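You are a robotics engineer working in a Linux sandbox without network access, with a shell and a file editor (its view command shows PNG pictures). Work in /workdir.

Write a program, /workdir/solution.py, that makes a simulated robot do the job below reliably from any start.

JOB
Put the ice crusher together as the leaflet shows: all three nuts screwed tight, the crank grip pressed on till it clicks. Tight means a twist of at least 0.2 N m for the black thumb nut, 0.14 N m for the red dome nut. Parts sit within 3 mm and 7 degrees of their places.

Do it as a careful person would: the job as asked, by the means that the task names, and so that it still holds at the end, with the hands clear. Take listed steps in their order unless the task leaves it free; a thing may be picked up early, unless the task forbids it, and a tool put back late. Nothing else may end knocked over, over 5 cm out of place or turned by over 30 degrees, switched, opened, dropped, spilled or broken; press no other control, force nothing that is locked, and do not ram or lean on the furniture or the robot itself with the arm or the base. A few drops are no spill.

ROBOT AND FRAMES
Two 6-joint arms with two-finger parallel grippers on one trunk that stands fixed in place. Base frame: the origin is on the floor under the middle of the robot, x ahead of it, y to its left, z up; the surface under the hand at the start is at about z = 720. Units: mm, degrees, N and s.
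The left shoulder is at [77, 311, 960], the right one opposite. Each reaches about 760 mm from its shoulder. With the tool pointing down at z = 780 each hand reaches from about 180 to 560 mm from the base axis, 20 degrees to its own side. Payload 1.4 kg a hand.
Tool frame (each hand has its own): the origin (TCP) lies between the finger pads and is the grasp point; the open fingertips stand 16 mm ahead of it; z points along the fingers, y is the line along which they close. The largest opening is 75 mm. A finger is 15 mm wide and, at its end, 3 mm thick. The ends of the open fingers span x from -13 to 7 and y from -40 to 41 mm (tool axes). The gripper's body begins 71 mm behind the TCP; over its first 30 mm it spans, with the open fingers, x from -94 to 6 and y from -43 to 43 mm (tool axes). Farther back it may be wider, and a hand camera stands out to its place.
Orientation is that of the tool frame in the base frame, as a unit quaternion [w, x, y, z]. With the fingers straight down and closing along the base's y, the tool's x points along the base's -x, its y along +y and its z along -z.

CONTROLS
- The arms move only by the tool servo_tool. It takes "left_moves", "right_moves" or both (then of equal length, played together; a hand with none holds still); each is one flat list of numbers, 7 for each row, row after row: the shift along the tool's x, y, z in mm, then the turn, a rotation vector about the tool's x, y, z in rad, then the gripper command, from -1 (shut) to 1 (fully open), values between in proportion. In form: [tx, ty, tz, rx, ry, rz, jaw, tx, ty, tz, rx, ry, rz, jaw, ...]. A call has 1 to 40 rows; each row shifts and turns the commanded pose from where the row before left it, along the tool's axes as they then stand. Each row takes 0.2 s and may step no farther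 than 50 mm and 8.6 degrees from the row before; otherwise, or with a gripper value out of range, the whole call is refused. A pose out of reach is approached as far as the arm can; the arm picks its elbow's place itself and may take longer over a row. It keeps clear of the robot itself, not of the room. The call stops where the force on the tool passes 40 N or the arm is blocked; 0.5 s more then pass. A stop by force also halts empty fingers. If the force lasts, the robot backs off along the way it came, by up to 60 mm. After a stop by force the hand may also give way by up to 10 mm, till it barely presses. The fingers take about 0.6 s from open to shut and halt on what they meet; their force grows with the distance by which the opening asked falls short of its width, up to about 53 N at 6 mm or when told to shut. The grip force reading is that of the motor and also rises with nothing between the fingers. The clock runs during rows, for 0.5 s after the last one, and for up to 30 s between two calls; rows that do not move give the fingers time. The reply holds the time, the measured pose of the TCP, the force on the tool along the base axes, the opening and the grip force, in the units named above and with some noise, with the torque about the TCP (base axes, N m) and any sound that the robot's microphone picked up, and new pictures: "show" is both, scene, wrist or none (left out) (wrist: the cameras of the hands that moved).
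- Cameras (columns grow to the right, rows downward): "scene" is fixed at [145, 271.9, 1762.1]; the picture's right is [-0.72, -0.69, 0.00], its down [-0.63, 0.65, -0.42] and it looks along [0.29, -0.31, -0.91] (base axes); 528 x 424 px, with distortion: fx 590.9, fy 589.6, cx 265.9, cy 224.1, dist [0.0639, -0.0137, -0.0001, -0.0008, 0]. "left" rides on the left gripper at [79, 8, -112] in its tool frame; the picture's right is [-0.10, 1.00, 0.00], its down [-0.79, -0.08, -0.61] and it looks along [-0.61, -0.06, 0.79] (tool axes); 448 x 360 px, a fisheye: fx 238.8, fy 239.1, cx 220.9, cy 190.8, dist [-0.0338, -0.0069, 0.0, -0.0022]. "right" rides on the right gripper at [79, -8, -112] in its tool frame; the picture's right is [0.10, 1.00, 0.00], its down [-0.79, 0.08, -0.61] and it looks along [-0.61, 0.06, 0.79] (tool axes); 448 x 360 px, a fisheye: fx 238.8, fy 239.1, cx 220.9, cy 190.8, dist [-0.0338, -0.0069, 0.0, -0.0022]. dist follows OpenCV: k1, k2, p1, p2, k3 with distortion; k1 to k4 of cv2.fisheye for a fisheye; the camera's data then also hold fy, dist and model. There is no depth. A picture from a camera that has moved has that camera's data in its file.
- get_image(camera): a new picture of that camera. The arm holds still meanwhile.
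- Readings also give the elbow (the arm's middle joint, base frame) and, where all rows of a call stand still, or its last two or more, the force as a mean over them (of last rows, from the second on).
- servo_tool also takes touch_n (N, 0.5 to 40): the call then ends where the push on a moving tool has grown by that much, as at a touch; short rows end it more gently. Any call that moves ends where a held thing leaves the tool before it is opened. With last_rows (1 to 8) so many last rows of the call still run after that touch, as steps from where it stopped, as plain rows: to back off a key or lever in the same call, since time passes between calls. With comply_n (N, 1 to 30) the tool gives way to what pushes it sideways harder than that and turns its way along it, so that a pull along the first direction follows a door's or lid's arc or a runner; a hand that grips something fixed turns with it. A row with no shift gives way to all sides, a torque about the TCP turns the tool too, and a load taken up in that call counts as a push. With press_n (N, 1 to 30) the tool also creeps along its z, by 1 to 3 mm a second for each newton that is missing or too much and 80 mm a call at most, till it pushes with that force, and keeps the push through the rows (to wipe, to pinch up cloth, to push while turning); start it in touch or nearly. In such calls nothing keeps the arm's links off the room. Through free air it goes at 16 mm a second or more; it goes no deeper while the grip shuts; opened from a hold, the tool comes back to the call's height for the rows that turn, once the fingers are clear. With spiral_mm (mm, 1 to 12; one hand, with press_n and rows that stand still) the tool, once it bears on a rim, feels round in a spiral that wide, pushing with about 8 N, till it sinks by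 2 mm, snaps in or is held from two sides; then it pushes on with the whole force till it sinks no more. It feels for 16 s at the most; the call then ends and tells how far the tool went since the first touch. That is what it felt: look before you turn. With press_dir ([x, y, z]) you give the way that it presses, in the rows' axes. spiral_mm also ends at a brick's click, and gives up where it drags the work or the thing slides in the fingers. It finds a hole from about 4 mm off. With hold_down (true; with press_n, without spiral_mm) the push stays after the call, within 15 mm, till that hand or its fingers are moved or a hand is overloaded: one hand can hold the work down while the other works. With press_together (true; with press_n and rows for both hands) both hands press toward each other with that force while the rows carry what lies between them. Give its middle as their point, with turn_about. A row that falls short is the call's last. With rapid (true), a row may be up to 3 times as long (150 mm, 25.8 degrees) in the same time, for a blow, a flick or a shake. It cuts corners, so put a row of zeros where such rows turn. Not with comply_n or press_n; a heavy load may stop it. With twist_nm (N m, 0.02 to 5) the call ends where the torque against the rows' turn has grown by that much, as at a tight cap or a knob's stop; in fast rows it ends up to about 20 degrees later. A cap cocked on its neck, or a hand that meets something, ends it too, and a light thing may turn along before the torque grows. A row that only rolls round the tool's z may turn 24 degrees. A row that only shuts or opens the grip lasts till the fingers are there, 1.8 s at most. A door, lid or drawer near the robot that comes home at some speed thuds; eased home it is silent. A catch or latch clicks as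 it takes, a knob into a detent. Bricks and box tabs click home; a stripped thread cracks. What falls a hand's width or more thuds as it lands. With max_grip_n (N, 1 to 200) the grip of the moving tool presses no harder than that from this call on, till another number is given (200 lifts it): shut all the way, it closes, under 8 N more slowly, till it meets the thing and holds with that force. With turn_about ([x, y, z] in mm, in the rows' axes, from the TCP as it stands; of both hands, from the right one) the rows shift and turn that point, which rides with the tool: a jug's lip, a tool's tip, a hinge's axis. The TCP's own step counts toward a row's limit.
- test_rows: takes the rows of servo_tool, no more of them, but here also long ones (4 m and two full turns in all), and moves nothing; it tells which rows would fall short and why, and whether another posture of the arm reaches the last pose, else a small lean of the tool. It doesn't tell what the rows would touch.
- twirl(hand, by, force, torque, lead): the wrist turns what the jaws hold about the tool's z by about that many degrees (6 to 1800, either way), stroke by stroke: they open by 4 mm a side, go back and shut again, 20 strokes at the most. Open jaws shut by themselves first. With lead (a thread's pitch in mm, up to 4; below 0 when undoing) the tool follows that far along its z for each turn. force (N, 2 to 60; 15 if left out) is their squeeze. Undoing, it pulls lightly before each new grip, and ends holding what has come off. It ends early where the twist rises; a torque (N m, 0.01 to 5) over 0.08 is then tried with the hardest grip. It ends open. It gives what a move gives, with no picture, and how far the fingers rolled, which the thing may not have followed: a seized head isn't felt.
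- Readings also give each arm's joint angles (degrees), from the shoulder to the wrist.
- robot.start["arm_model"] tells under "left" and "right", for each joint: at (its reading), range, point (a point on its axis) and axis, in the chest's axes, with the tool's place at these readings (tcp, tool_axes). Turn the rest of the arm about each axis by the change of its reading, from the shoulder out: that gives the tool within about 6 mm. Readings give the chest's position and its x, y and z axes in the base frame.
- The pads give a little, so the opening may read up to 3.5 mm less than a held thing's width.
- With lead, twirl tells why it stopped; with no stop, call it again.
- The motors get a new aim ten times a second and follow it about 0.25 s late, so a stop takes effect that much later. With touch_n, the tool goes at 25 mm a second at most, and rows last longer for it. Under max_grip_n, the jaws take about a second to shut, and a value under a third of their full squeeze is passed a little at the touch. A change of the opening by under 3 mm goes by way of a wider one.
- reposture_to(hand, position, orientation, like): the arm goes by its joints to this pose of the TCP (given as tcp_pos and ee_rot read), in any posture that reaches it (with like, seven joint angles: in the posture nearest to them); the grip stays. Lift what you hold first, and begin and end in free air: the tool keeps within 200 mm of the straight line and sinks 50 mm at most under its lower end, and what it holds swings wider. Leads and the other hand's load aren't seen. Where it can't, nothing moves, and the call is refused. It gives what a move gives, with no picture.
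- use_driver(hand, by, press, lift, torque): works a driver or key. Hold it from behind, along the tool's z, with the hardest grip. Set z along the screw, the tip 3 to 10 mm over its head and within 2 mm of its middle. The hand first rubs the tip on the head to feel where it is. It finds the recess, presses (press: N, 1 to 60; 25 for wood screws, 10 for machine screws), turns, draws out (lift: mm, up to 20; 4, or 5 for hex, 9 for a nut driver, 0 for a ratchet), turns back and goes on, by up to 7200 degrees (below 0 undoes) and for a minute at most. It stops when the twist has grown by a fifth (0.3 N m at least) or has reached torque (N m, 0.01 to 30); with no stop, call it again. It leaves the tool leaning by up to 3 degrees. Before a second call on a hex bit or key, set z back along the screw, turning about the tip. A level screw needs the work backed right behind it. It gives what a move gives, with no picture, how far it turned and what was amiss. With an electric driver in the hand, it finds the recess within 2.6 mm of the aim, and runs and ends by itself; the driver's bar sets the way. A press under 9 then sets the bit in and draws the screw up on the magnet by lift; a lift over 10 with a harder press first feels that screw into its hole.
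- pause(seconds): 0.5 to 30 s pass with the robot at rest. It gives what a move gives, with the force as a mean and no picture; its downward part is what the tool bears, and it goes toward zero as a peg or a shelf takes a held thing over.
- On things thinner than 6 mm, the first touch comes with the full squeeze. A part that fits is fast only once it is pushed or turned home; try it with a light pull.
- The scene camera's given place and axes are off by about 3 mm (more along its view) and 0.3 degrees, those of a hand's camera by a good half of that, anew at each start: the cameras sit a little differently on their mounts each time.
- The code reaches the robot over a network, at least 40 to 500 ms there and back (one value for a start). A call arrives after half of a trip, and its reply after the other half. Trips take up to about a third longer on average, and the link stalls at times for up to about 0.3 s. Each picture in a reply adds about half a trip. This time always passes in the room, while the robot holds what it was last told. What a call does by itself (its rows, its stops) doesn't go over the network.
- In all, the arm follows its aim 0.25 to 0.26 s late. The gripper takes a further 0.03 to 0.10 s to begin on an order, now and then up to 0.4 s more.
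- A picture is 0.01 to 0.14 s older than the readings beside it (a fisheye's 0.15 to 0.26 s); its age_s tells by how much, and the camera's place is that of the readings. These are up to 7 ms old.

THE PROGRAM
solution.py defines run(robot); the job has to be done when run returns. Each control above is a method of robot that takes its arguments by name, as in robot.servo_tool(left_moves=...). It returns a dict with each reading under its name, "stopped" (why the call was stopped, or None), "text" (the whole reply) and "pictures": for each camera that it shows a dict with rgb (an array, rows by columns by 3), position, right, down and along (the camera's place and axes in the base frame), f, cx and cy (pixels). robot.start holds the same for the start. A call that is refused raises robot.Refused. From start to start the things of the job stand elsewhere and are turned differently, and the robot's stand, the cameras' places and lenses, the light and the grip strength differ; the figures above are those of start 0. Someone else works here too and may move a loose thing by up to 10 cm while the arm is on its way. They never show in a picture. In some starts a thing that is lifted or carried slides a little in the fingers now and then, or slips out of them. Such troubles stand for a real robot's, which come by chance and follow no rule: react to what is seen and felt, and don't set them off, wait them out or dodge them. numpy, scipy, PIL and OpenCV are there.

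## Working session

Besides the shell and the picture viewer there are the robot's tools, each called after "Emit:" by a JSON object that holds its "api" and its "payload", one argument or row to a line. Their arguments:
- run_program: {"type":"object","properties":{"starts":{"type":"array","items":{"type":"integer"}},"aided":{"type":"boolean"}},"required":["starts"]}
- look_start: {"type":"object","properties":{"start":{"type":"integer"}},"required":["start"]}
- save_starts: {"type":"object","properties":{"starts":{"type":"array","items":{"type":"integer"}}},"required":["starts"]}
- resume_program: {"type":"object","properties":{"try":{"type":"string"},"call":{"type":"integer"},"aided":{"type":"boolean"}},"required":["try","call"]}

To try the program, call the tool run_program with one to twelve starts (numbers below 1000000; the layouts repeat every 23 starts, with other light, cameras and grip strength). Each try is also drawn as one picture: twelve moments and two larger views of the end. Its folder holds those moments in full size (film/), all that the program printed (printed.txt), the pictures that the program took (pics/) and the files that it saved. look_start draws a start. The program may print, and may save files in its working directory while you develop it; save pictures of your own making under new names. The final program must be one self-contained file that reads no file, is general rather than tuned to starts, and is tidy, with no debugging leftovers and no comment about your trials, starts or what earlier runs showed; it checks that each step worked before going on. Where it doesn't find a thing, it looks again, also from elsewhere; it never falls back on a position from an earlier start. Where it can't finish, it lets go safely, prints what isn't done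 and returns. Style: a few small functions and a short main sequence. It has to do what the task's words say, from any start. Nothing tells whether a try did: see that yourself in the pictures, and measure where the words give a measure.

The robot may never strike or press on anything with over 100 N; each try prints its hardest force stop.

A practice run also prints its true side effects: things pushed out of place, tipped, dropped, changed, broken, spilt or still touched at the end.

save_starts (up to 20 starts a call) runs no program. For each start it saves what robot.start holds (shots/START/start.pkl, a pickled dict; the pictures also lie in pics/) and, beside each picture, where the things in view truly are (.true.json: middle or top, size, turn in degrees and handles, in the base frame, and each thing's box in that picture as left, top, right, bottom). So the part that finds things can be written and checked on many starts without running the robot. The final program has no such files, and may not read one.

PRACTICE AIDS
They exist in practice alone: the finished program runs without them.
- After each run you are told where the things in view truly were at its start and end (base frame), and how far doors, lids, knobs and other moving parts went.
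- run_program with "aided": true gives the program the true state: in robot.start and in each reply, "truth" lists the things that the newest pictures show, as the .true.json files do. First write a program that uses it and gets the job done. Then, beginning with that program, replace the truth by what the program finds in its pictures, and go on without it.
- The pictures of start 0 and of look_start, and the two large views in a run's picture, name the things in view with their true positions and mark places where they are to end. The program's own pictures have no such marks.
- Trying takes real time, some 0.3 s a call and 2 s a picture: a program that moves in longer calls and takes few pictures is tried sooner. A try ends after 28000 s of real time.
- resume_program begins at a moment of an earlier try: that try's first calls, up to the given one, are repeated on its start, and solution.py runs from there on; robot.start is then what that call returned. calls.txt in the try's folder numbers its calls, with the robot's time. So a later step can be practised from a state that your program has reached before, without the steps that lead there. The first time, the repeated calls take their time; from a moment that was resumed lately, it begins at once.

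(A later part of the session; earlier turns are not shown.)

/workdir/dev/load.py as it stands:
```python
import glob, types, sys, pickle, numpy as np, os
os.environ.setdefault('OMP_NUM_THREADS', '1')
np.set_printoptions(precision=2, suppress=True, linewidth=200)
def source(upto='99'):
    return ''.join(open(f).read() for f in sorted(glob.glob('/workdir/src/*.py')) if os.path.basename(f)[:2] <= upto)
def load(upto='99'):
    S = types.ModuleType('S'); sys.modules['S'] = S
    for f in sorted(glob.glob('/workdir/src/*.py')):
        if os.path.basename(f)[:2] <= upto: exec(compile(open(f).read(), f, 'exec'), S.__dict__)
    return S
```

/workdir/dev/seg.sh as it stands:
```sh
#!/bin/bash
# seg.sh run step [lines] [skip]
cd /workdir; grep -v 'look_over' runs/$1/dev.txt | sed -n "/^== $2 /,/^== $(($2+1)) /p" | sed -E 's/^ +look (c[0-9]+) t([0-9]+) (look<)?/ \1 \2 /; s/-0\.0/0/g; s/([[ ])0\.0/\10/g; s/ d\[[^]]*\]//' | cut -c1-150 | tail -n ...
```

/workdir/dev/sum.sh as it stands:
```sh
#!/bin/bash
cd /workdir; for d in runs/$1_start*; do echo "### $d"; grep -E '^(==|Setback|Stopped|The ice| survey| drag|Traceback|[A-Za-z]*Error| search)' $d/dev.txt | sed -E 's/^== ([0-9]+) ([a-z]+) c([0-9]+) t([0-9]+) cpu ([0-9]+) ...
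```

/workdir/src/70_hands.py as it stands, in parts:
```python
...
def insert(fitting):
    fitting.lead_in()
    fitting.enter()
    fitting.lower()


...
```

```bash
cd /workdir; bash dev/sum.sh 033 1500
```

```text
### runs/033_start10
 survey c44 t129 stand 2 cup 1 (tilt 12/10) housing 2 bush 2 ring 1 (tilt 11/12) rotor 4 hopper 6 nut 5 nut 3 lid 4 crank 4 dome 4 grip 5 [0 cup c44 t129] [1 housing c75 t216] [2 bush c112 t306] [3 ring c148 t387] [4 rotor c180 t461] [5 hopper c212 t543] [6 nut c254 t644] [7 nut c448 t1141] [8 lid c640 t1635] [9 crank c684 t1745] [10 dome c779 t1992] [11 grip c965 t2492] The ice crusher is put together. 

### runs/033_start11
 survey c46 t121 stand 4 cup 2 housing 2 bush 5 ring 1 rotor 3 hopper 7 nut 2 nut 5 lid 5 crank 3 dome 5 grip 4 [0 cup c46 t121]  drag c66 t158 [578.7 11.8] -90 to [487.5 10.9] -111  drag c87 t198 [548.9 -1.0] -109 to [487.5 10.9] -111  drag c106 t234 [523.2 -4.1] -125 to [487.5 10.9] -111 Setback: the nut is not where it should be.  search stand c135 t307  search nut c148 t335 Setback: the nut is nowhere to be seen.  search nut c225 t504 Setback: the nut is nowhere to be seen.  search nut c300 t666 Setback: the nut is nowhere to be seen.  search nut c375 t832 Setback: the nut is nowhere to be seen.  search nut c450 t998 Setback: the nut is nowhere to be seen.  search nut c525 t1164 Setback: the nut is nowhere to be seen. Stopped: the cup could not be fitted. Not done: cup, housing, bush, ring, rotor, hopper, nut, nut, lid, crank, dome, grip. 

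### runs/033_start13
 survey c46 t111 stand 4 cup 5 housing 8 bush 10 ring 3 rotor 8 hopper 9 nut 5 nut 7 lid 7 crank 1 dome 3 grip 1 [0 cup c46 t111] [1 housing c78 t191] [2 bush c118 t265] [3 ring c153 t331] [4 rotor c180 t376] [5 hopper c207 t420] [6 nut c235 t467] [7 nut c452 t894] [8 lid c676 t1349] [9 crank c711 t1413] [10 dome c763 t1514] [11 grip c973 t1971] Setback: the grip does not click.  search grip c1015 t2050 Setback: the grip does not click.  search grip c1066 t2144 Setback: the grip does not click.  search grip c1121 t2243 Setback: the grip does not click.  search grip c1178 t2342 Setback: the grip does not click.  search grip c1232 t2442 Setback: the grip does not click.  search grip c1281 t2533 Setback: the grip does not click. Stopped: the grip could not be fitted. Not done: grip. 

### runs/033_start18
 survey c46 t121 stand 3 cup 5 housing 3 bush 3 ring 5 (tilt 11/17) rotor 4 hopper 3 nut 2 nut 4 (tilt 17/17) lid 2 crank 4 dome 1 grip 3 [0 cup c46 t121] [1 housing c79 t200] [2 bush c109 t265] [3 ring c147 t344] [4 rotor c196 t444] [5 hopper c225 t504] [6 nut c256 t570] [7 nut c439 t1009] [8 lid c626 t1454] [9 crank c665 t1536] [10 dome c743 t1711] [11 grip c959 t2213] The ice crusher is put together. 

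### runs/033_start19
 survey c44 t103 stand 4 cup 5 housing 2 bush 3 ring 4 rotor 2 hopper 3 nut 3 nut 2 lid 5 crank 2 dome 3 grip 4 [0 cup c44 t103]  drag c102 t204 [640.2 1.4] 6 to [504.2 61.5] 70  drag c125 t251 [603.9 8.2] -174 to [504.2 61.5] 70  drag c143 t282 [604.0 7.8] -174 to [504.2 61.5] 70  drag c164 t316 [603.8 7.5] -174 to [504.2 61.5] 70  drag c182 t348 [603.7 7.5] -174 to [504.2 61.5] 70  drag c202 t379 [547.5 9.1] -167 to [504.2 61.5] 70  drag c218 t409 [525.9 36.7] 33 to [504.2 61.5] 70  drag c234 t435 [507.6 57.4] 52 to [504.2 61.5] 70 [1 housing c280 t523] [2 bush c311 t580] [3 ring c337 t627] [4 rotor c368 t680] [5 hopper c395 t732] [6 nut c433 t799] [7 nut c606 t1190] [8 lid c904 t1751] [9 crank c942 t1822] [10 dome c1018 t1972] [11 grip c1178 t2364] The ice crusher is put together. 

### runs/033_start2
 survey c44 t100 stand 2 cup 3 housing 2 bush 2 (tilt 0/11) ring 1 (tilt 10/7) rotor 0 hopper 3 nut 3 nut 3 lid 3 crank 1 dome 2 grip 1 [0 cup c44 t100] [1 housing c104 t236] [2 bush c134 t291] [3 ring c165 t350] [4 rotor c200 t406] [5 hopper c232 t468] [6 nut c263 t528] [7 nut c420 t894] [8 lid c596 t1283] [9 crank c634 t1357] [10 dome c689 t1469] [11 grip c861 t1860] The ice crusher is put together. 

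### runs/033_start20
 survey c40 t98 stand 3 cup 5 housing 6 bush 5 (tilt 0/9) ring 7 (tilt 10/9) rotor 5 hopper 3 nut 5 nut 4 lid 1 crank 3 dome 2 grip 4 [0 cup c40 t98] [1 housing c68 t156] [2 bush c114 t242] [3 ring c138 t285] [4 rotor c170 t339] [5 hopper c197 t385] [6 nut c231 t453] Setback: the nut has slipped.  search nut c272 t525 [7 nut c492 t987] [8 lid c655 t1382] Setback: the fingers missed the lid.  search lid c674 t1421 [9 crank c728 t1527] Setback: the crank has slipped out.  search crank c751 t1574 Setback: the crank does not go on.  search crank c1010 t2100 Setback: the crank has slipped.  search crank c1059 t2192 Setback: the crank has slipped.  search crank c1169 t2410 Setback: the crank does not go on.  search crank c1343 t2757 Setback: the crank does not go on.  search crank c1491 t3070 Setback: the crank does not go on. Stopped: the crank could not be fitted. Not done: crank, dome, grip. 

### runs/033_start21
 survey c44 t122 stand 3 cup 4 housing 3 bush 2 ring 4 (tilt 10/5) rotor 6 hopper 3 nut 2 nut 3 lid 2 crank 2 dome 3 grip 3 [0 cup c44 t122] [1 housing c74 t199] [2 bush c101 t259] [3 ring c131 t318] Setback: the right arm fell short.  search ring c142 t353 [4 rotor c196 t465] Setback: the left arm fell short.  search rotor c205 t484 [5 hopper c247 t576] [6 nut c276 t637] [7 nut c492 t1151] [8 lid c662 t1573] [9 crank c702 t1662] Setback: the crank does not go on.  search crank c901 t2134 [10 dome c958 t2254] [11 grip c1153 t2724] The ice crusher is put together. 

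### runs/033_start23
 search bush c39 t102  search nut c60 t157  survey c76 t197 stand 1 cup 2 housing 3 bush 2 ring 2 rotor 1 hopper 3 nut 2 nut 2 lid 2 crank 4 (tilt 14/17) dome 2 grip 1 [0 cup c76 t197] Setback: the cup is not where it should be.  search cup c88 t241 [1 housing c127 t329] [2 bush c158 t394] [3 ring c187 t450] [4 rotor c216 t510] [5 hopper c244 t570] [6 nut c297 t688] Setback: the stand is not where it should be.  search nut c330 t756 Setback: the fingers missed the nut.  search nut c370 t848 Setback: the fingers missed the nut.  search nut c404 t930 [7 nut c560 t1342] [8 lid c697 t1704] Setback: the stand is not where it should be.  search lid c795 t1920 Setback: the lid does not sit right. Setback: the lid does not sit right. Setback: the lid does not sit right. Setback: the lid does not sit right. Setback: the lid does not sit right. Setback: the lid does not sit right. Stopped: the lid could not be fitted. Not done: lid, crank, dome, grip. 

### runs/033_start3
 survey c40 t98 stand 3 cup 5 housing 0 bush 3 ring 5 rotor 3 hopper 5 nut 4 nut 3 lid 5 crank 5 (tilt 0/4) dome 7 grip 4 [0 cup c40 t98] [1 housing c85 t201] [2 bush c115 t257] [3 ring c139 t306] [4 rotor c164 t351] [5 hopper c190 t400] [6 nut c220 t459] Setback: the right arm fell short.  search nut c246 t512 [7 nut c524 t1045] [8 lid c639 t1344] [9 crank c686 t1438] [10 dome c739 t1540] [11 grip c895 t1916] The ice crusher is put together. 

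### runs/033_start6
 survey c40 t105 stand 3 cup 1 housing 3 bush 3 ring 3 rotor 2 hopper 5 nut 4 (tilt 19/19) nut 2 lid 4 crank 2 dome 4 grip 3 [0 cup c40 t105] [1 housing c69 t173] [2 bush c96 t219] [3 ring c142 t309] [4 rotor c169 t357] [5 hopper c195 t403] [6 nut c227 t465] [7 nut c448 t945] [8 lid c561 t1258] [9 crank c641 t1418] [10 dome c689 t1512] [11 grip c845 t1892] The ice crusher is put together. 

### runs/033_start7
 survey c42 t103 stand 7 cup 5 housing 5 bush 8 ring 7 (tilt 11/11) rotor 8 hopper 8 nut 6 nut 7 lid 8 crank 9 dome 8 grip 8 (tilt 0/10) [0 cup c42 t103] Setback: the right arm fell short.  search cup c49 t126 [1 housing c108 t241] [2 bush c155 t330] [3 ring c184 t380] [4 rotor c209 t422] [5 hopper c236 t467] Setback: the hopper is not where it should be.  search hopper c246 t487 [6 nut c282 t549] [7 nut c410 t867] [8 lid c556 t1234] [9 crank c595 t1302] [10 dome c645 t1397] [11 grip c787 t1756] The ice crusher is put together. 
```

```bash
cd /workdir; bash dev/seg.sh 033_start11 0 40; cat dev/tru.py; cat dev/ovm.py | head -40
```

```text
== 0 cup c46 t121 cpu 40
 take rotor c46 t121 left pitch 30 at [487.2 22.8 729.0] q [-33.  45.  90.  14.  -0.  -1.]
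 c49 133 glance l rotor sup 0.54 err[-1.9 -1.7 0] tilt 0/0
 c51 136 glance l rotor sup 0.49 err[-1.0 -2.2 0] tilt 0/0
 c58 146 take l rotor sup 0.41 err[-1.0 -1.7 0.3] tilt 0/0
  width 18.3
 set_down rotor c58 t146 [394.2 39.4 787.1] pitch 30
 c61 150 set_down l rotor sup 0.41 err[-2.1 -0.8 0.9] tilt 0/0
 c66 158 glance l rotor sup 0.69 err[-3.6 -0.3 0.6] tilt 0/0
 drag c66 t158 [578.7 11.8] -90 to [487.5 10.9] -111
 c71 175 glance r stand sup 0.47 err[-2.9 -3.3 -0.5] tilt 0/0
 c74 178 glance r stand sup 0.45 err[-2.7 -3.2 -0.5] tilt 0/0
  hauled c84 left [0.3 8.3 0.6] of 56 [(9, 0), (9, 0), (6, 0), (6, 0), (12, 0), (12, 0), (11, 0), (10, 0), (1, 0)]
 c87 198 glance r stand sup 0.49 err[-3.2 -3.1 -0.4] tilt 0/0
 drag c87 t198 [548.9 -1.0] -109 to [487.5 10.9] -111
 c90 210 glance r stand sup 0.56 err[-3.1 -3.2 -0.5] tilt 0/0
 c92 213 glance r stand sup 0.56 err[-3.1 -3.3 -0.5] tilt 0/0
  hauled c103 left [-6.1 1.4 -1.3] of 55 [(1, 0), (5, 0), (5, 0), (11, 0), (8, 0), (10, 0), (12, 1), (12, 1), (2, 1)]
 c106 234 glance r stand sup 0.56 err[-3.7 -3.2 -0.4] tilt 0/0
 drag c106 t234 [523.2 -4.1] -125 to [487.5 10.9] -111
 c111 251 glance l stand sup 0.59 err[-3.0 -3.1 -0.5] tilt 0/0
 c114 255 glance l stand sup 0.60 err[-3.0 -3.0 -0.5] tilt 0/0
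  hauled c122 left [2.7 -11.6 -0.5] of 56 [(3, 0), (7, 0), (10, 0), (15, 0), (16, 0), (13, 0), (11, 0), (5, 0)]
 c125 272 glance l stand sup 0.64 err[-1.7 -2.3 -0.5] tilt 0/0
 rake nut c125 t272 [728.0 47.0 720.0]
 c128 296 glance l nut sup 00 err[-87.0 -36.0 -0.5] tilt 0/0
Setback: the nut is not where it should be.
 c135 307 glance l stand sup 01 err[-255.8 98.0 8.5] tilt 0/0
 search stand c135 t307
 detect stand True c148 t335 [752.8 -85.7 720.0] tilt 0 best 0.61
 search nut c148 t335
 detect nut False c161 t364 [728.0 47.0 720.0] tilt 0 best 07
 detect nut False c183 t411 [728.0 47.0 720.0] tilt 0 best 0.10
 detect nut False c196 t442 [728.0 47.0 720.0] tilt 0 best 06
 detect nut False c218 t488 [728.0 47.0 720.0] tilt 0 best 0.15
Setback: the nut is nowhere to be seen.
 c225 504 glance r stand sup 0.43 err[-4.6 -5.7 -0.5] tilt 0/0
 search nut c225 t504
 detect nut False c236 t526 [728.0 47.0 720.0] tilt 0 best 0.10
 detect nut False c258 t573 [728.0 47.0 720.0] tilt 0 best 0.10
"""tru.py run name c0 c1: the truth of a part over calls"""
import sys,pickle; sys.path.insert(0,'/workdir/dev')
from harness import NAMES
run,name,a,b=sys.argv[1:5]; last=None; s=''
for e in pickle.load(open(f'/workdir/runs/{run}/log.pkl','rb')):
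    if int(a)<=e['n']<=int(b):
        v=[(*map(int,t['centre']),'y%d'%t['yaw'],'t%d'%t['tilt']) for t in e['rep'].get('truth') or [] if NAMES.get(t['name'])==name]
        if v and v!=last: s+=' c%d%s'%(e['n'],str(v).replace("'",'').replace(',','')[1:-1]); last=v
print(s)
"""ovm.py run:n,n run:n .. half= raw= cols="""
import sys; sys.path.insert(0,'/workdir/dev')
from ovl import *
kw=dict(half=70,raw=0,cols=4); kw.update({a.split('=')[0]:int(a.split('=')[1]) for a in sys.argv[1:] if '=' in a}); ims=[]
for a in sys.argv[1:]:
    if ':' not in a: continue
    run,ns=a.split(':'); L={e['state']['n']:e for e in looks(run)}
    for n in map(int,ns.split(',')):
        v,parts,hand=rebuild(L[n]); k=L[n]['state']['sub']
        c=v.project(moved(parts[k].T,parts[k].middle)) if k is not None and kw['half']<200 else v.centre
        for d in ([0,1] if kw['raw']==1 else [0] if kw['raw']==2 else [1]): ims.append(tile(v,c,kw['half'],1560//kw['cols'],d,'%s %d %s'%(run.split('_start')[1],n,L[n]['state']['who'])))
sheet(ims,kw['cols'])
```

```bash
cd /workdir; python3 - <<'E'
import sys,pickle; sys.path.insert(0,'dev')
from harness import *
L=pickle.load(open('runs/033_start11/log.pkl','rb'))
for e in L:
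    if 120<=e['n']<=136:
        r=e['rep']; T={t['name']:t for t in r.get('truth') or []}
        print(e['n'],e['call'],'t',r.get('time_s'),r.get('left_tcp_pos'),r.get('left_joint angles'),r.get('left_contact_force'),r.get('stopped'),[ (t['name'][:9],[int(x) for x in t['centre']]) for t in r.get('truth') or [] if 'stand' in t['name'] or 'thumb' in t['name']], len(e.get('args',{}).get('left_moves',[]))//7 if 'args' in e else e.keys())
E
ls runs/033_start11 runs/033_start11/film; sed -n 120,136p runs/033_start11/calls.txt | cut -c1-200
```

```text
120 servo_tool t 265.3 [529.7, 85.6, 819.7] [24.6, 43.3, 0.0, 84.6, 21.3, 91.0, 2.8] [12.2, -2.7, -2.6] None [('crusher s', [509, 15, 803]), ('black thu', [352, -27, 728]), ('black thu', [730, 51, 728])] dict_keys(['call', 'n', 'kw', 'rep', 'real'])
121 servo_tool t 267.2 [511.2, 92.7, 819.3] [25.3, 40.4, 0.0, 89.4, 21.1, 94.2, 8.2] [11.0, 0.7, -0.3] None [('crusher s', [500, 21, 803]), ('black thu', [352, -27, 728]), ('black thu', [730, 51, 728])] dict_keys(['call', 'n', 'kw', 'rep', 'real'])
122 servo_tool t 269.0 [513.8, 93.6, 819.7] [25.1, 40.4, 0.0, 89.4, 20.6, 94.3, 8.3] [-3.1, 2.7, -1.9] None [('crusher s', [500, 21, 803]), ('black thu', [352, -27, 728]), ('black thu', [730, 51, 728])] dict_keys(['call', 'n', 'kw', 'rep', 'real'])
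123 servo_tool t 270.1 [513.9, 93.5, 819.8] [25.2, 40.4, 0.0, 89.4, 20.6, 94.3, 8.3] [1.3, 0.8, 0.0] None [('crusher s', [500, 21, 803]), ('black thu', [352, -27, 728]), ('black thu', [730, 51, 728])] dict_keys(['call', 'n', 'kw', 'rep', 'real'])
124 servo_tool t 272.0 [515.3, 93.5, 848.2] [25.1, 38.0, 0.0, 86.5, 25.8, 94.4, 8.3] [1.8, -0.2, -3.7] None [('crusher s', [500, 21, 803]), ('black thu', [352, -27, 728]), ('black thu', [730, 51, 728])] dict_keys(['call', 'n', 'kw', 'rep', 'real'])
125 get_image t None None None None None [('crusher s', [500, 21, 803]), ('black thu', [352, -27, 728]), ('black thu', [730, 51, 728])] dict_keys(['call', 'n', 'kw', 'rep', 'real', 'shot', 'state'])
126 servo_tool t 294.9 [746.2, 54.6, 801.4] [14.8, 82.4, 0.0, 40.1, -5.3, 83.5, 83.1] [-5.1, 6.1, 10.0] None [('crusher s', [766, -19, 843]), ('black thu', [352, -27, 728]), ('black thu', [815, 83, 728])] dict_keys(['call', 'n', 'kw', 'rep', 'real'])
127 reposture_to t 295.9 [746.9, 55.8, 804.6] [14.6, 82.0, 0.0, 40.3, -5.1, 83.2, 82.7] [-9.4, 3.0, 1.8] None [('crusher s', [766, -19, 843]), ('black thu', [352, -27, 728]), ('black thu', [815, 83, 728])] dict_keys(['call', 'n', 'kw', 'rep', 'real'])
128 get_image t None None None None None [('crusher s', [766, -19, 843]), ('black thu', [352, -27, 728]), ('black thu', [815, 83, 728])] dict_keys(['call', 'n', 'kw', 'rep', 'real', 'shot', 'state'])
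129 servo_tool t 298.2 [752.8, 34.2, 845.3] [15.8, 80.9, 0.0, 38.9, -9.3, 82.0, 83.1] [4.0, -2.7, 0.0] None [('crusher s', [756, -78, 796]), ('black thu', [352, -27, 728]), ('black thu', [815, 83, 728])] dict_keys(['call', 'n', 'kw', 'rep', 'real'])
130 servo_tool t 300.0 [738.8, 48.7, 853.0] [15.1, 72.8, 0.0, 53.6, -15.6, 82.4, 83.0] [9.9, -1.8, -2.8] None [('crusher s', [756, -80, 794]), ('black thu', [352, -27, 728]), ('black thu', [815, 83, 728])] dict_keys(['call', 'n', 'kw', 'rep', 'real'])
131 reposture_to t 301.1 [738.6, 48.4, 852.0] [15.2, 72.8, 0.0, 53.7, -15.6, 82.4, 83.1] [-2.1, 1.0, 0.4] None [('crusher s', [756, -80, 794]), ('black thu', [352, -27, 728]), ('black thu', [815, 83, 728])] dict_keys(['call', 'n', 'kw', 'rep', 'real'])
132 reposture_to t 302.1 [738.5, 48.1, 852.0] [15.2, 72.9, 0.0, 53.7, -15.6, 82.4, 83.1] [-2.1, 1.0, 0.1] None [('crusher s', [756, -80, 794]), ('black thu', [352, -27, 728]), ('black thu', [815, 83, 728])] dict_keys(['call', 'n', 'kw', 'rep', 'real'])
133 servo_tool t 306.2 [447.9, 44.0, 963.9] [32.9, 33.1, 0.0, 65.6, 59.3, 88.3, -0.7] [7.4, -4.1, 2.3] None [('crusher s', [756, -80, 794]), ('black thu', [352, -27, 728]), ('black thu', [815, 83, 728])] dict_keys(['call', 'n', 'kw', 'rep', 'real'])
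134 reposture_to t 307.3 [447.8, 43.6, 963.4] [32.9, 33.2, 0.0, 65.6, 59.2, 88.2, -0.7] [2.0, -1.5, 1.2] None [('crusher s', [756, -80, 794]), ('black thu', [352, -27, 728]), ('black thu', [815, 83, 728])] dict_keys(['call', 'n', 'kw', 'rep', 'real'])
135 get_image t None None None None None [('crusher s', [756, -80, 794]), ('black thu', [352, -27, 728]), ('black thu', [815, 83, 728])] dict_keys(['call', 'n', 'kw', 'rep', 'real', 'shot', 'state'])
136 servo_tool t 312.7 [249.7, 473.0, 1001.7] [-41.7, 4.6, 0.0, 94.6, 79.0, 88.9, -7.9] [3.1, 3.0, 1.1] None [('crusher s', [756, -80, 794]), ('black thu', [352, -27, 728]), ('black thu', [815, 83, 728])] dict_keys(['call', 'n', 'kw', 'rep', 'real'])
runs/033_start11:
calls.txt
ck_0.pkl
dev.txt
film
film.png
log.pkl
pics
printed.txt
solution.py

runs/033_start11/film:
00_0s.png
01_40s.png
02_98s.png
03_149s.png
04_221s.png
05_330s.png
06_419s.png
07_581s.png
08_807s.png
09_1051s.png
10_1168s.png
11_1325s.png
120 265.3 s servo_tool
121 267.2 s servo_tool
122 269.0 s servo_tool
123 270.1 s servo_tool
124 272.0 s servo_tool
125 272.2 s get_image
126 294.9 s servo_tool
127 295.9 s reposture_to
128 296.2 s get_image
129 298.2 s servo_tool
130 300.0 s servo_tool
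131 301.1 s reposture_to
132 302.1 s reposture_to
133 306.2 s servo_tool
134 307.3 s reposture_to
135 307.6 s get_image
136 312.7 s servo_tool
```

```bash
cd /workdir; bash dev/seg.sh 033_start13 11 75; python3 dev/tru.py 033_start13 grip 973 1070;  python3 dev/tru.py 033_start13 crank 960 1070
```

```text
== 11 grip c973 t1971 cpu 160
 take grip c973 t1971 left pitch 42 at [341.6 -17.2 729.0] q [-50.  31. 131. -26.   2. -10.]
 c976 1980 glance l grip sup 0.80 err[1.9 -0.9 0] tilt 0/0
 c978 1982 glance l grip sup 0.79 err[1.7 -0.7 0] tilt 0/0
 c982 1988 take l grip sup 0.62 err[1.6 -1.1 0.9] tilt 0/0
  width 20.8
 c985 1994 approach l grip sup 0.63 err[0.1 4.3 0.8] tilt 4/4 st 0.35[0.5 4.1]
  q [-28.  30.  72.  34.  -6.  -7.]
 c989 1999 hover l grip sup 0.64 err[0.7 5.9 0.9] tilt 4/4 st 0.35[1.4 5.6]
   land c995 [0.5 0.1] rise -8.3 h inf
   sunk c996 [-0.7 -0.1] rise -22.8 h inf
   -> True (0.5, 0)
   lowered -1.8
   bear 6 [18.0 -10.3 34.3] F [0, -0.1, 1.9]
   bear 0 [19.6 -10.3 35.2] F [-0.8, 0.1, -1.2]
Setback: the grip does not click.
 set_down grip c1001 t2023 [370.8 -31.1 760.9] pitch 42
 c1004 2030 set_down l grip sup 0.66 err[2.7 0 1.3] tilt 1/1
 c1009 2037 glance l grip sup 0.82 err[2.9 0.6 0.9] tilt 0/1
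 c1015 2050 glance r stand sup 0.61 err[2.2 3.8 -0.6] tilt 0/0
 search grip c1015 t2050
 detect grip True c1026 t2069 [371.0 -33.7 729.0] tilt 0 best 0.85
 take grip c1026 t2069 left pitch 52 at [371.0 -33.7 729.0] q [-48.  36. 132. -42.   1.  -8.]
 c1029 2078 glance l grip sup 0.82 err[3.2 -1.4 0] tilt 0/0
 c1031 2081 glance l grip sup 0.67 err[2.0 -0.8 0] tilt 0/0
 c1035 2086 take l grip sup 0.61 err[3.1 -1.4 1.3] tilt 1/0
  width 20.8
 c1038 2093 approach l grip sup 0.61 err[1.2 5.0 0.3] tilt 1/1 st 0.37[2.0 3.9]
  q [-29.  26.  82.  18.  -3.  -7.]
 c1042 2097 hover l grip sup 0.63 err[0.6 5.1 0.1] tilt 2/2 st 0.38[1.7 4.0]
   land c1046 [-1.5 -0.7] rise -6.5 h inf
   sunk c1047 [-2.6 -1.3] rise -19.9 h inf
   -> True (0.5, 0)
   lowered -4.2
   bear 6 [20.4 -10.4 40.7] F [-1.2, -0.1, 2.1]
   bear 0 [20.4 -9.8 40.0] F [-0.7, 1.2, -0.5]
Setback: the grip does not click.
 set_down grip c1052 t2118 [367.8 -29.7 760.3] pitch 52
 c1055 2125 set_down l grip sup 0.61 err[3.7 -2.1 0.6] tilt 1/0
 c1060 2132 glance l grip sup 0.82 err[2.2 -0.2 1.0] tilt 0/0
 c1066 2144 glance r stand sup 0.62 err[1.8 3.2 -0.5] tilt 0/0
 search grip c1066 t2144
 detect grip True c1077 t2164 [371.5 -35.8 729.0] tilt 0 best 0.84
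 take grip c1077 t2164 right pitch 52 at [371.5 -35.8 729.0] q [ 38.  34. 139. -40.   5.  -7.]
 c1082 2178 glance r grip sup 0.81 err[2.0 0.6 0] tilt 0/0
 c1085 2182 glance r grip sup 0.68 err[1.0 0.1 0] tilt 0/0
 c1089 2187 take r grip sup 0.61 err[2.5 -0.4 1.8] tilt 0/0
  width 21.3
 c1092 2195 approach r grip sup 0.62 err[0.1 3.9 -0.6] tilt 3/2 st 0.39[0.3 3.7]
  q [33. 42. 56. 36. -4. -1.]
 c1098 2201 hover r grip sup 0.66 err[-0.7 4.3 -0.3] tilt 3/3 st 0.43[-0.2 3.8]
   land c1102 [-0.8 0.6] rise -3.0 h inf
   scan c1103 [-3.9 3.4] rise -12.1 h -8.8
   sunk c1104 [-4.8 3.2] rise -19.7 h -16.1
   -> True (0.5, 0)
   lowered -3.4
   bear 6 [11.9 9.1 29.0] F [-2.0, -1.1, 4.0]
   bear 0 [11.2 8.7 27.8] F [-1.5, -0.7, -1.2]
Setback: the grip does not click.
 set_down grip c1110 t2224 [365.7 -36.4 759.7] pitch 52
 c1113 2232 set_down r grip sup 0.51 err[4.1 2.9 0.7] tilt 1/1
 c1118 2238 glance r grip sup 0.82 err[0.3 1.0 1.3] tilt 0/1
 c1121 2243 glance r stand sup 0.60 err[1.4 4.1 -0.5] tilt 0/0
 search grip c1121 t2243
 detect grip True c1132 t2262 [369.3 -33.7 729.0] tilt 0 best 0.83
 take grip c1132 t2262 left pitch 42 at [369.3 -33.7 729.0] q [-48.  35. 124. -22.   0.  -8.]
 c1135 2270 glance l grip sup 0.81 err[2.4 -0.5 0] tilt 0/0
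 c1139 2275 glance l grip sup 0.76 err[2.4 -0.9 0] tilt 0/0
 c1146 2284 take l grip sup 0.59 err[3.8 -1.4 1.2] tilt 0/0
  width 20.9
 c1149 2291 approach l grip sup 0.61 err[0.2 4.2 0.5] tilt 2/2 st 0.43[1.2 4.1]
  q [-30.  38.  58.  42.   8. -19.]
 c1155 2298 hover l grip sup 0.58 err[1.8 5.9 0.4] tilt 2/2 st 0.37[2.2 5.0]
   land c1159 [-1.7 -1.3] rise -13.1 h inf
   sunk c1160 [-3.5 -1.5] rise -27.3 h inf
 c973(341 -17 746 y-31 t0) c981(341 -17 791 y-31 t0) c983(533 32 979 y-16 t4) c986(540 23 964 y-22 t4) c987(542 24 965 y-22 t4) c990(548 24 968 y-21 t4) c991(550 23 970 y-21 t4) c992(547 25 968 y-21 t4) c994(550 24 970 y-21 t4) c995(550 25 954 y-21 t3) c996(550 25 940 y-21 t3) c997(550 24 949 y-28 t2) c998(534 33 917 y-28 t7) c999(532 34 915 y-28 t7) c1000(532 34 990 y-28 t7) c1001(532 34 991 y-28 t7) c1002(371 -32 774 y-32 t1) c1005(369 -32 750 y-32 t0) c1006(370 -33 746 y-32 t0) c1033(370 -34 746 y-32 t1) c1034(369 -33 790 y-32 t1) c1036(546 24 977 y-17 t1) c1037(546 23 977 y-17 t1) c1039(547 26 965 y-12 t2) c1040(546 24 965 y-12 t2) c1043(552 23 970 y-12 t2) c1044(553 23 971 y-12 t2) c1045(552 23 970 y-12 t2) c1046(552 23 956 y-12 t2) c1047(552 23 942 y-12 t2) c1048(549 21 945 y-21 t2) c1049(532 32 911 y-21 t7) c1051(532 32 982 y-21 t8) c1052(531 32 982 y-21 t8) c1053(369 -33 777 y-34 t1) c1056(368 -32 752 y-34 t0) c1057(370 -35 748 y-34 t1) c1058(371 -35 746 y-34 t0)
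 c960(518 -8 935 y115 t2) c1049(517 -8 935 y117 t2) c1050(517 -8 935 y118 t2)
```

```bash
cd /workdir; python3 dev/tru.py 033_start13 crank 740 1400; python3 dev/tru.py 033_start13 stand 740 1400;  python3 dev/tru.py 033_start13 rotor 740 1400; bash dev/seg.sh 033_start13 10 75; python3 dev/ovm.py 033_start13:985,989 half=130 raw=1
```

```text
 c740(559 -16 963 y38 t3) c742(559 -17 963 y38 t3) c743(558 -18 946 y38 t2) c744(559 -16 946 y38 t2) c745(559 -16 947 y38 t3) c746(558 -15 949 y39 t3) c747(558 -15 951 y39 t3) c750(553 -18 946 y39 t2) c753(552 -13 946 y39 t1) c754(554 -17 938 y39 t2) c755(555 -16 936 y39 t2) c756(556 -16 935 y39 t3) c758(533 -4 935 y88 t3) c760(533 -5 935 y88 t3) c761(533 -5 935 y87 t3) c786(533 -5 935 y87 t4) c788(534 -5 934 y86 t4) c789(534 -5 934 y85 t5) c790(535 -5 934 y85 t5) c791(535 -5 934 y84 t6) c810(534 -4 934 y86 t6) c818(529 -4 934 y93 t6) c824(522 -6 934 y106 t6) c831(521 -6 934 y108 t6) c837(520 -6 934 y111 t6) c841(520 -7 934 y111 t6) c843(519 -7 934 y112 t6) c852(518 -7 934 y115 t6) c861(517 -8 934 y117 t6) c922(517 -8 934 y117 t5) c924(517 -8 934 y118 t5) c927(517 -8 934 y117 t5) c928(517 -8 934 y116 t4) c930(517 -8 934 y118 t4) c935(518 -8 935 y116 t4) c937(517 -8 935 y117 t4) c941(518 -8 935 y115 t3) c943(517 -8 935 y117 t3) c950(518 -8 935 y115 t2) c952(518 -8 935 y116 t2) c958(518 -8 935 y115 t2) c1049(517 -8 935 y117 t2) c1050(517 -8 935 y118 t2) c1111(512 -12 935 y130 t2) c1324(506 -18 935 y145 t2)
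 c740(532 -36 803 y-90 t0)
 c740(532 -36 886 y38 t0) c744(532 -35 886 y38 t0) c745(532 -36 886 y38 t0) c752(532 -35 886 y38 t0) c753(532 -36 886 y38 t0) c754(531 -36 886 y38 t1) c755(532 -36 886 y38 t0) c756(532 -35 886 y38 t0) c758(531 -35 886 y84 t0) c759(532 -35 886 y84 t0) c786(532 -36 886 y84 t0) c791(532 -35 886 y84 t0) c810(532 -35 886 y86 t0) c818(531 -35 886 y93 t0) c824(531 -36 886 y106 t0) c831(531 -35 886 y108 t0) c837(531 -35 886 y111 t0) c843(531 -35 886 y112 t0) c852(531 -35 886 y115 t0) c861(531 -35 886 y117 t0) c1111(531 -36 886 y125 t0) c1324(531 -35 886 y140 t0)
== 10 dome c763 t1514 cpu 137
 take dome c763 t1514 right pitch 42 at [392.0 -94.4 729.0] q [ 31.  33. 135. -26.  -1.  -2.]
 c766 1525 glance r dome sup 0.76 err[3.1 1.7 0] tilt 0/0
 c769 1529 glance r dome sup 0.41 err[3.2 2.0 0] tilt 0/0
 c773 1534 take r dome sup 0.26 err[2.8 1.6 0.6] tilt 1/1
  width 23.5
 c776 1544 approach r dome sup 0.45 err[1.0 4.1 0.5] tilt 1/1 st 0.49[0.9 4.8]
  q [28. 37. 63. 43.  2. -4.]
 c781 1550 hover r dome sup 0.43 err[0.7 4.0 -0.2] tilt 0/1 st 0.48[0.9 4.7]
   land c786 [-1.3 0.7] rise -3.3 h inf
   sunk c787 [-1.1 0.4] rise -3.5 h -0.2
   scan c788 [-1.2 1.5] rise -3.6 h -0.2
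   sunk c789 [-1.3 1.3] rise -3.6 h -0.2
   scan c790 [-1.0 1.2] rise -3.5 h -0.2
   sunk c791 [-1.0 0.6] rise -3.6 h -0.2
   scan c792 [-0.9 1.0] rise -3.5 h -0.2
   sunk c793 [-1.4 1.1] rise -3.7 h -0.3
   -> True (3, 0)
   lowered 6.4
 c797 1583 check_seat<release r dome sup 0.56 err[2.8 4.6 0] tilt 0/1 st 0.51[1.4 4.8]
  screw left pitch 62 20 -90
 c802 1596 measure<reach l dome sup 0.52 err[3.9 5.7 -0.1] tilt 0/0 st 0.32[1.8 5.1]
   stroke True M 0.15 w 24.5
   stroke True M 0.11 w 24.0
   stroke True M 0.10 w 24.5
 c826 1649 measure<run l dome sup 0.65 err[1.9 4.4 0.1] tilt 0/0 st 0.40[0.1 4.1]
   stroke True M 08 w 24.1
   stroke True M 09 w 23.9
   stroke True M 0.12 w 24.0
 c845 1698 measure<run l dome sup 0.65 err[2.3 4.6 0.2] tilt 0/0 st 0.40[0.5 4.5]
   stroke True M 0.14 w 24.0
   stroke True M 0.11 w 24.3
   stroke True M 08 w 23.9
 c871 1754 measure<run l dome sup 0.65 err[1.5 4.3 0.3] tilt 0/0 st 0.41[-0.2 4.4]
   stroke True M 0.13 w 24.1
   stroke True M 0.10 w 24.5
   stroke True M 0.11 w 24.3
 c890 1800 measure<run l dome sup 0.65 err[1.6 4.1 0.6] tilt 0/0 st 0.41[-0.2 4.1]
   stroke True M 0.11 w 24.5
   stroke True M 09 w 24.2
   stroke True M 09 w 23.6
 c912 1850 measure<run l dome sup 0.65 err[1.3 4.3 -0.4] tilt 0/0 st 0.44[-0.2 4.4]
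   stroke True M 0.13 w 24.0
   stroke True M 08 w 24.3
   stroke True M 0.14 w 24.5
 c932 1896 measure<run l dome sup 0.64 err[1.7 4.4 -0.3] tilt 0/0 st 0.44[0 4.5]
   stroke True M 07 w 24.2
   stroke True M 0.13 w 24.3
   stroke True M 0.16 w 24.1
 c954 1946 measure<run l dome sup 0.52 err[3.0 4.1 0.5] tilt 0/1 st 0.41[0.2 3.6]
   stroke False M -0.21 w 24.0
   wring True c970 t1968 [05, -0.21, 08, 07, 03, 05, 0.24, 0.26, 0.32, 0.33, 0.34, 0.39, 0.16]
 c973 1971 check_seat<run l dome sup 0.42 err[2.2 4.9 -0.6] tilt 0/2 st 0.32[0.5 4.4]
== 11 grip c973 t1971 cpu 160
```

View /workdir/tmp/m.png

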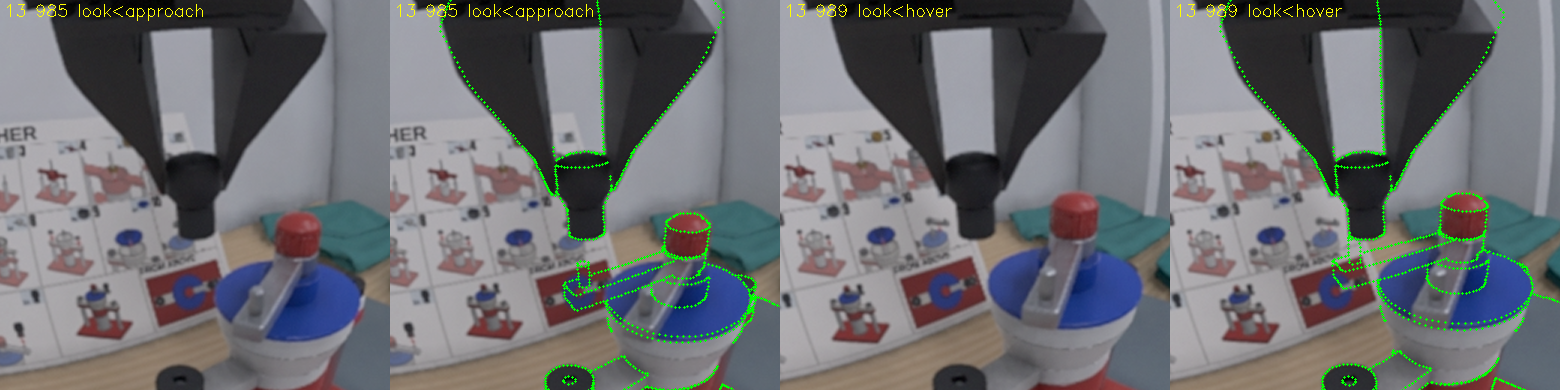

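```bash
cd /workdir; cat src/30_*
```

```text
# ---------------------------------------------------------------- fitting models to pictures

# Each material's log of red over green, of blue over green and of brightness; and their spreads.
TINTS = {'mat': (-.11, .05, 4.5, .035, .035, .25), 'wood': (.17, -.27, 4.9, .045, .05, .35),
         'red': (.9, -.03, 4.1, .25, .1, .5), 'blue': (-.5, .85, 4.2, .3, .25, .5),
         'brass': (.2, -.75, 4.2, .12, .22, .4), 'white': (0, -.02, 5.2, .04, .04, .2),
         'black': (0, 0, 3.7, .09, .11, .28), 'steel': (.04, -.02, 4.6, .11, .1, .35)}
TINTS['dull'] = TINTS['steel']


def materials(rgb):
    """For each material a map of the log of its likelihood."""
    r, g, b = np.log(rgb + 10).transpose(2, 0, 1)
    tint = np.dstack([r - g, b - g, (r + g + b) / 3])
    like = {look: np.exp(-.5 * (((tint - t[:3]) / t[3:]) ** 2).sum(2)) for look, t in TINTS.items()}
    rival = {look: .1 + 2 * (like['mat'] + like['wood']) * (look not in ('mat', 'wood')) for look in TINTS}
    return {look: np.float32(np.log(like[look] / (like[look] + rival[look]) + .05)) for look in TINTS}


def camera_pose(picture):
    u, _, v = np.linalg.svd(np.c_[picture['right'], picture['down'], picture['along']])
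    return pose(picture['position'], u @ v)


class View:
    """A picture, the Body that took it and the bodies that may be seen in it."""

    def __init__(self, picture, camera, bodies=()):
        self.camera, self.bodies = camera, list(bodies)
        self.focal, self.centre = np.array([picture['f'], picture['fy']]), np.array([picture['cx'], picture['cy']])
        self.dist, self.fisheye = np.array(picture['dist']), picture['model'] == 'fisheye'
        rgb = np.asarray(picture['rgb'], np.float32)
        lit = ndimage.binary_fill_holes(cv2.blur(rgb.max(2), (3, 3)) > 9) if self.fisheye else np.ones(rgb.shape[:2])
        self.usable = cv2.erode(np.uint8(lit), np.ones((7, 7)), borderValue=0) > 0
        self.rgb = rgb * np.float32(90 / np.median(rgb.mean(2)[self.usable]))
        self.soft = cv2.GaussianBlur(self.rgb, (0, 0), 1.2)

    def bend(self, a):
        """The lens: from the angle off its axis (fisheye) or that angle's tangent to the picture's radius."""
        k = self.dist[:4] if self.fisheye else self.dist[[0, 1, 4]]
        return a * np.polyval([*k[::-1], 1], np.minimum(a, 1.3) ** 2)

    def project(self, points):
        X = moved(inv(self.camera.T), points)
        r = np.hypot(X[..., 0], X[..., 1]) + 1e-9
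        a = np.arctan2(r, X[..., 2]) if self.fisheye else r / np.maximum(X[..., 2], 1)
        return X[..., :2] * (self.bend(a) / r)[..., None] * self.focal + self.centre

    def rays(self, pixels):
        xy = (pixels - self.centre) / self.focal
        a = r = np.linalg.norm(xy, axis=-1, keepdims=True) + 1e-9
        for _ in range(6):
            a = a * r / self.bend(a)
        a = a if self.fisheye else np.arctan(a)
        return np.concatenate([xy / r * np.sin(a), np.cos(a)], -1) @ self.camera.T[:3, :3].T

    def holds(self, pixels):
        return lookup(np.float32(self.usable), pixels) > .5

    def covered(self, bodies, margin):
        """The pixels that these bodies cover, or come so near to."""
        pixels = np.indices(self.usable.shape)[::-1, 1::3, 1::3].transpose(1, 2, 0)
        hit = cast(bodies, self.camera.T[:3, 3], self.rays(pixels.reshape(-1, 2)))[1] >= 0
        hit = cv2.resize(np.uint8(hit).reshape(pixels.shape[:2]), self.usable.shape[::-1])
        return ndimage.maximum_filter(hit, 2 * margin + 1) > 0

    def freeze(self, arm, chest):
        """Makes the view independent of the hand's later moves, and blanks out the robot; its fingers tell what grey is."""
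        grey = np.median(self.rgb[self.usable & self.covered(arm.fingers, 0)], axis=0)
        self.materials = materials(cv2.GaussianBlur(self.rgb, (0, 0), .7) * grey.mean() / grey)
        self.usable &= ~self.covered([*arm.fingers, arm.palm, chest], 6)
        self.camera = Body('camera', local=arm.camera.local, parent=copy.copy(arm.hand))
        return self

    def slopes(self, points):
        """Pixels per mm of each point's shift along the base axes."""
        return (self.project(points[:, None] + .01 * np.eye(3)) - self.project(points)[:, None]).swapaxes(1, 2) / .01


def lookup(image, pixels):
    """The image's values at pixels of any shape."""
    flat = np.float32(pixels).reshape(-1, 2)
    if not len(flat):
        return np.zeros(pixels.shape[:-1] + image.shape[2:])
    padded = np.pad(flat, ((0, -len(flat) % 512), (0, 0))).reshape(-1, 512, 2)
    values = cv2.remap(image, padded, None, cv2.INTER_LINEAR).reshape(-1, *image.shape[2:])
    return values[:len(flat)].reshape(pixels.shape[:-1] + image.shape[2:])


class Outline:
    """The points of some bodies at which a view should show a step in colour."""

    def __init__(self, view, bodies, gap=3.5):
        self.view, self.bodies = view, bodies
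        eye, points, tangents, owner = view.camera.T[:3, 3], [], [], []
        for i, body in enumerate(bodies):
            T = body.T
            spacing = gap * max(np.linalg.norm(moved(T, body.middle) - eye), 110) / view.focal[0]
            for solid in body.solids:
                p, t = solid.edges(moved(inv(T), eye), spacing)
                points.append(moved(T, p))
                tangents.append(t @ T[:3, :3].T)
                owner.append(np.full(len(p), i))
        points, tangents, owner = np.vstack(points), np.vstack(tangents), np.concatenate(owner)
        pixels = view.project(points)
        inside = view.holds(pixels)
        points, tangents, owner, pixels = points[inside], tangents[inside], owner[inside], pixels[inside]
        normals = unit(view.project(points + .1 * tangents) - pixels)[:, ::-1] * [1, -1]
        scene = list(bodies) + [b for b in view.bodies if b not in bodies]
        depth, index, colour = cast(scene, eye, view.rays(np.vstack([pixels + .5 * normals, pixels - .5 * normals])))
        n, reach = len(points), np.linalg.norm(points - eye, axis=1)
        gone = depth.reshape(2, n) - reach
        touches = (index.reshape(2, n) == owner) & (gone < 8)
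        hidden = (gone < -np.where(index.reshape(2, n) == owner, 7, 1.5)).any(0)
        keep = touches.any(0) & ~hidden & (np.linalg.norm(colour[:n] - colour[n:], axis=1) > 18)
        self.points, self.pixels, self.normals, self.owner = points[keep], pixels[keep], normals[keep], owner[keep]
        self.colours = colour.reshape(2, n, 3)[:, keep]
        self.local = self.points.copy()
        for i, body in enumerate(bodies):
            self.local[self.owner == i] = moved(inv(body.T), self.points[self.owner == i])

    def search(self, reach):
        """Finds the steps in colour of the expected kind within reach pixels across each point."""
        s = np.arange(-reach - 1.5, reach + 1.6, .5)
        line = self.pixels[:, None] + s[:, None] * self.normals[:, None]
        aside = self.normals[:, None, ::-1] * [1, -1]
        rgb = sum(lookup(self.view.rgb, line + k * aside) for k in (-1, 0, 1)) / 3
        rise, step = (rgb[:, 4:] - rgb[:, :-4]), (self.colours[0] - self.colours[1])[:, None]
        along = (rise * unit(step)).sum(2)
        astray = np.sqrt(np.maximum((rise ** 2).sum(2) - along ** 2, 0))
        before, peak, after = along[:, :-2], along[:, 1:-1], along[:, 2:]
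        worth = np.clip((peak - .6 * astray[:, 1:-1] - 3) / (.3 * np.linalg.norm(step, axis=2) + 8), 0, 1)
        worth *= (peak > before) & (peak >= after) & self.view.holds(line[:, 3:-3])
        offset = s[3:-3] + .25 * (before - after) / np.minimum(before - 2 * peak + after, -1e-6) * (worth > 0)
        best = np.argsort(-worth * np.exp(-.5 * (offset / reach) ** 2), axis=1)[:, :4]
        self.worth, self.offset = np.take_along_axis(worth, best, 1), np.take_along_axis(offset, best, 1)
        return self

    def misfit(self, sigma):
        """For each point: how far the edge lies across it (pixels), and how sure that is."""
        for i, body in enumerate(self.bodies):
            self.points[self.owner == i] = moved(body.T, self.local[self.owner == i])
        gap = self.offset - ((self.view.project(self.points) - self.pixels) * self.normals).sum(1, keepdims=True)
        weight = self.worth * np.exp(-.5 * (gap / sigma) ** 2)
        total = weight.sum(1)
        return (weight * gap).sum(1) / (total + 1e-9), total / (total + .25) * self.worth.max(1, initial=0)

    def flow(self, free):
        """Pixels that each point moves for each mm and degree of each free body's pose."""
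        slope = self.view.slopes(self.points)
        J, seer = np.zeros((len(slope), 2, 6 * len(free))), self.view.camera.chain()
        for k, body in enumerate(free):
            sign = np.array([body in b.chain() for b in self.bodies])[self.owner] - 1. * (body in seer)
            if sign.any():
                T = body.T
                lever = np.cross(self.points[:, None] - T[:3, 3], slope) * DEG
                J[..., 6 * k:6 * k + 6] = sign[:, None, None] * np.dstack([slope @ T[:3, :3], lever @ T[:3, :3]])
        return J

    def likeness(self, pixels, pick=slice(None)):
        """How well the picture shows the picked points' steps in colour at other pixels (0 to 1), coarsely."""
        rise = lookup(self.view.soft, pixels + 2 * self.normals[pick]) - lookup(self.view.soft, pixels - 2 * self.normals[pick])
        step = np.float32(self.colours[0, pick] - self.colours[1, pick])
        along = np.einsum('...ij,ij->...i', rise, unit(step))
        astray = np.sqrt(np.maximum(np.einsum('...j,...j->...', rise, rise) - along ** 2, 0))
        return np.clip((along - .6 * astray) / (.5 * np.linalg.norm(step, axis=1) + 10), 0, 1)


def sweep(views, body, targets=None):
    """Tries poses all over a body's prior and leaves it at the best: the start for a fit from far off."""
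    outlines = [Outline(v, [b for b in v.bodies if b.solids and (targets is None or b in targets)], 5) for v in views]
    spread = np.linalg.cholesky(np.linalg.inv(body.info))
    picks = [slice(0, None, len(o.points) // 300 + 1) for o in outlines]
    flows = [o.flow([body])[pick] @ spread for o, pick in zip(outlines, picks)]
    stack = np.vstack(flows).reshape(-1, 6)
    if len(stack) < 20:
        return
    _, sizes, ways = np.linalg.svd(stack / np.sqrt(len(stack) / 2), full_matrices=False)
    steps = [np.linspace(-2.7, 2.7, 2 * int(min(size * 1.1, 10)) + 1) * (size * 1.1 >= 1) for size in sizes[:4]]
    tries = np.array(list(itertools.product(*steps)))
    tries = tries[np.linalg.norm(tries, axis=1) < 3.2] @ ways[:4]
    score = sum(o.likeness(o.pixels[pick] + np.einsum('nij,kj->kni', flow, tries), pick).sum(1)
                for o, pick, flow in zip(outlines, picks, flows))
    body.local = body.local @ from_twist(spread @ tries[np.argmax(score * (1 - .015 * (tries ** 2).sum(1)))])


def fit(views, free, targets=None, reaches=(6, 3)):
    """Moves the free bodies till the targets' outlines lie on the pictures' edges; gives the information gained."""
    for reach in reaches:
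        seen = [(v, [b for b in v.bodies if b.solids and (targets is None or b in targets)]) for v in views]
        outlines = [Outline(view, bodies).search(reach) for view, bodies in seen if bodies]
        slopes = [np.einsum('ni,nij->nj', o.normals, o.flow(free)) for o in outlines]
        for sigma in np.geomspace(reach / 2, max(reach / 5, .7), 6):
            H, g = np.zeros((6 * len(free),) * 2), np.zeros(6 * len(free))
            for outline, J in zip(outlines, slopes):
                gap, weight = outline.misfit(sigma)
                weight = weight / (1 + .3 * sigma ** 2)
                H, g = H + J.T * weight @ J, g + J.T @ (weight * gap)
            gained = H.copy()
            for k, body in enumerate(free):
                own = slice(6 * k, 6 * k + 6)
                H[own, own] += body.info
                g[own] -= body.info @ to_twist(inv(body.belief) @ body.local)
            for body, step in zip(free, np.linalg.solve(H, g).reshape(-1, 6)):
                body.local = body.local @ from_twist(step)
    return gained


def evidence(views, *bodies):
    """For each point of the bodies' expected edges: how surely a view shows it."""
    return np.concatenate([Outline(view, bodies).search(2).misfit(.8)[1] for view in views] + [[]])


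def support(views, *bodies):
    """The share of the bodies' expected edges that the views show; a few points count for little."""
    sure = evidence(views, *bodies)
    return sure.sum() / (.8 * len(sure) + 5)
```

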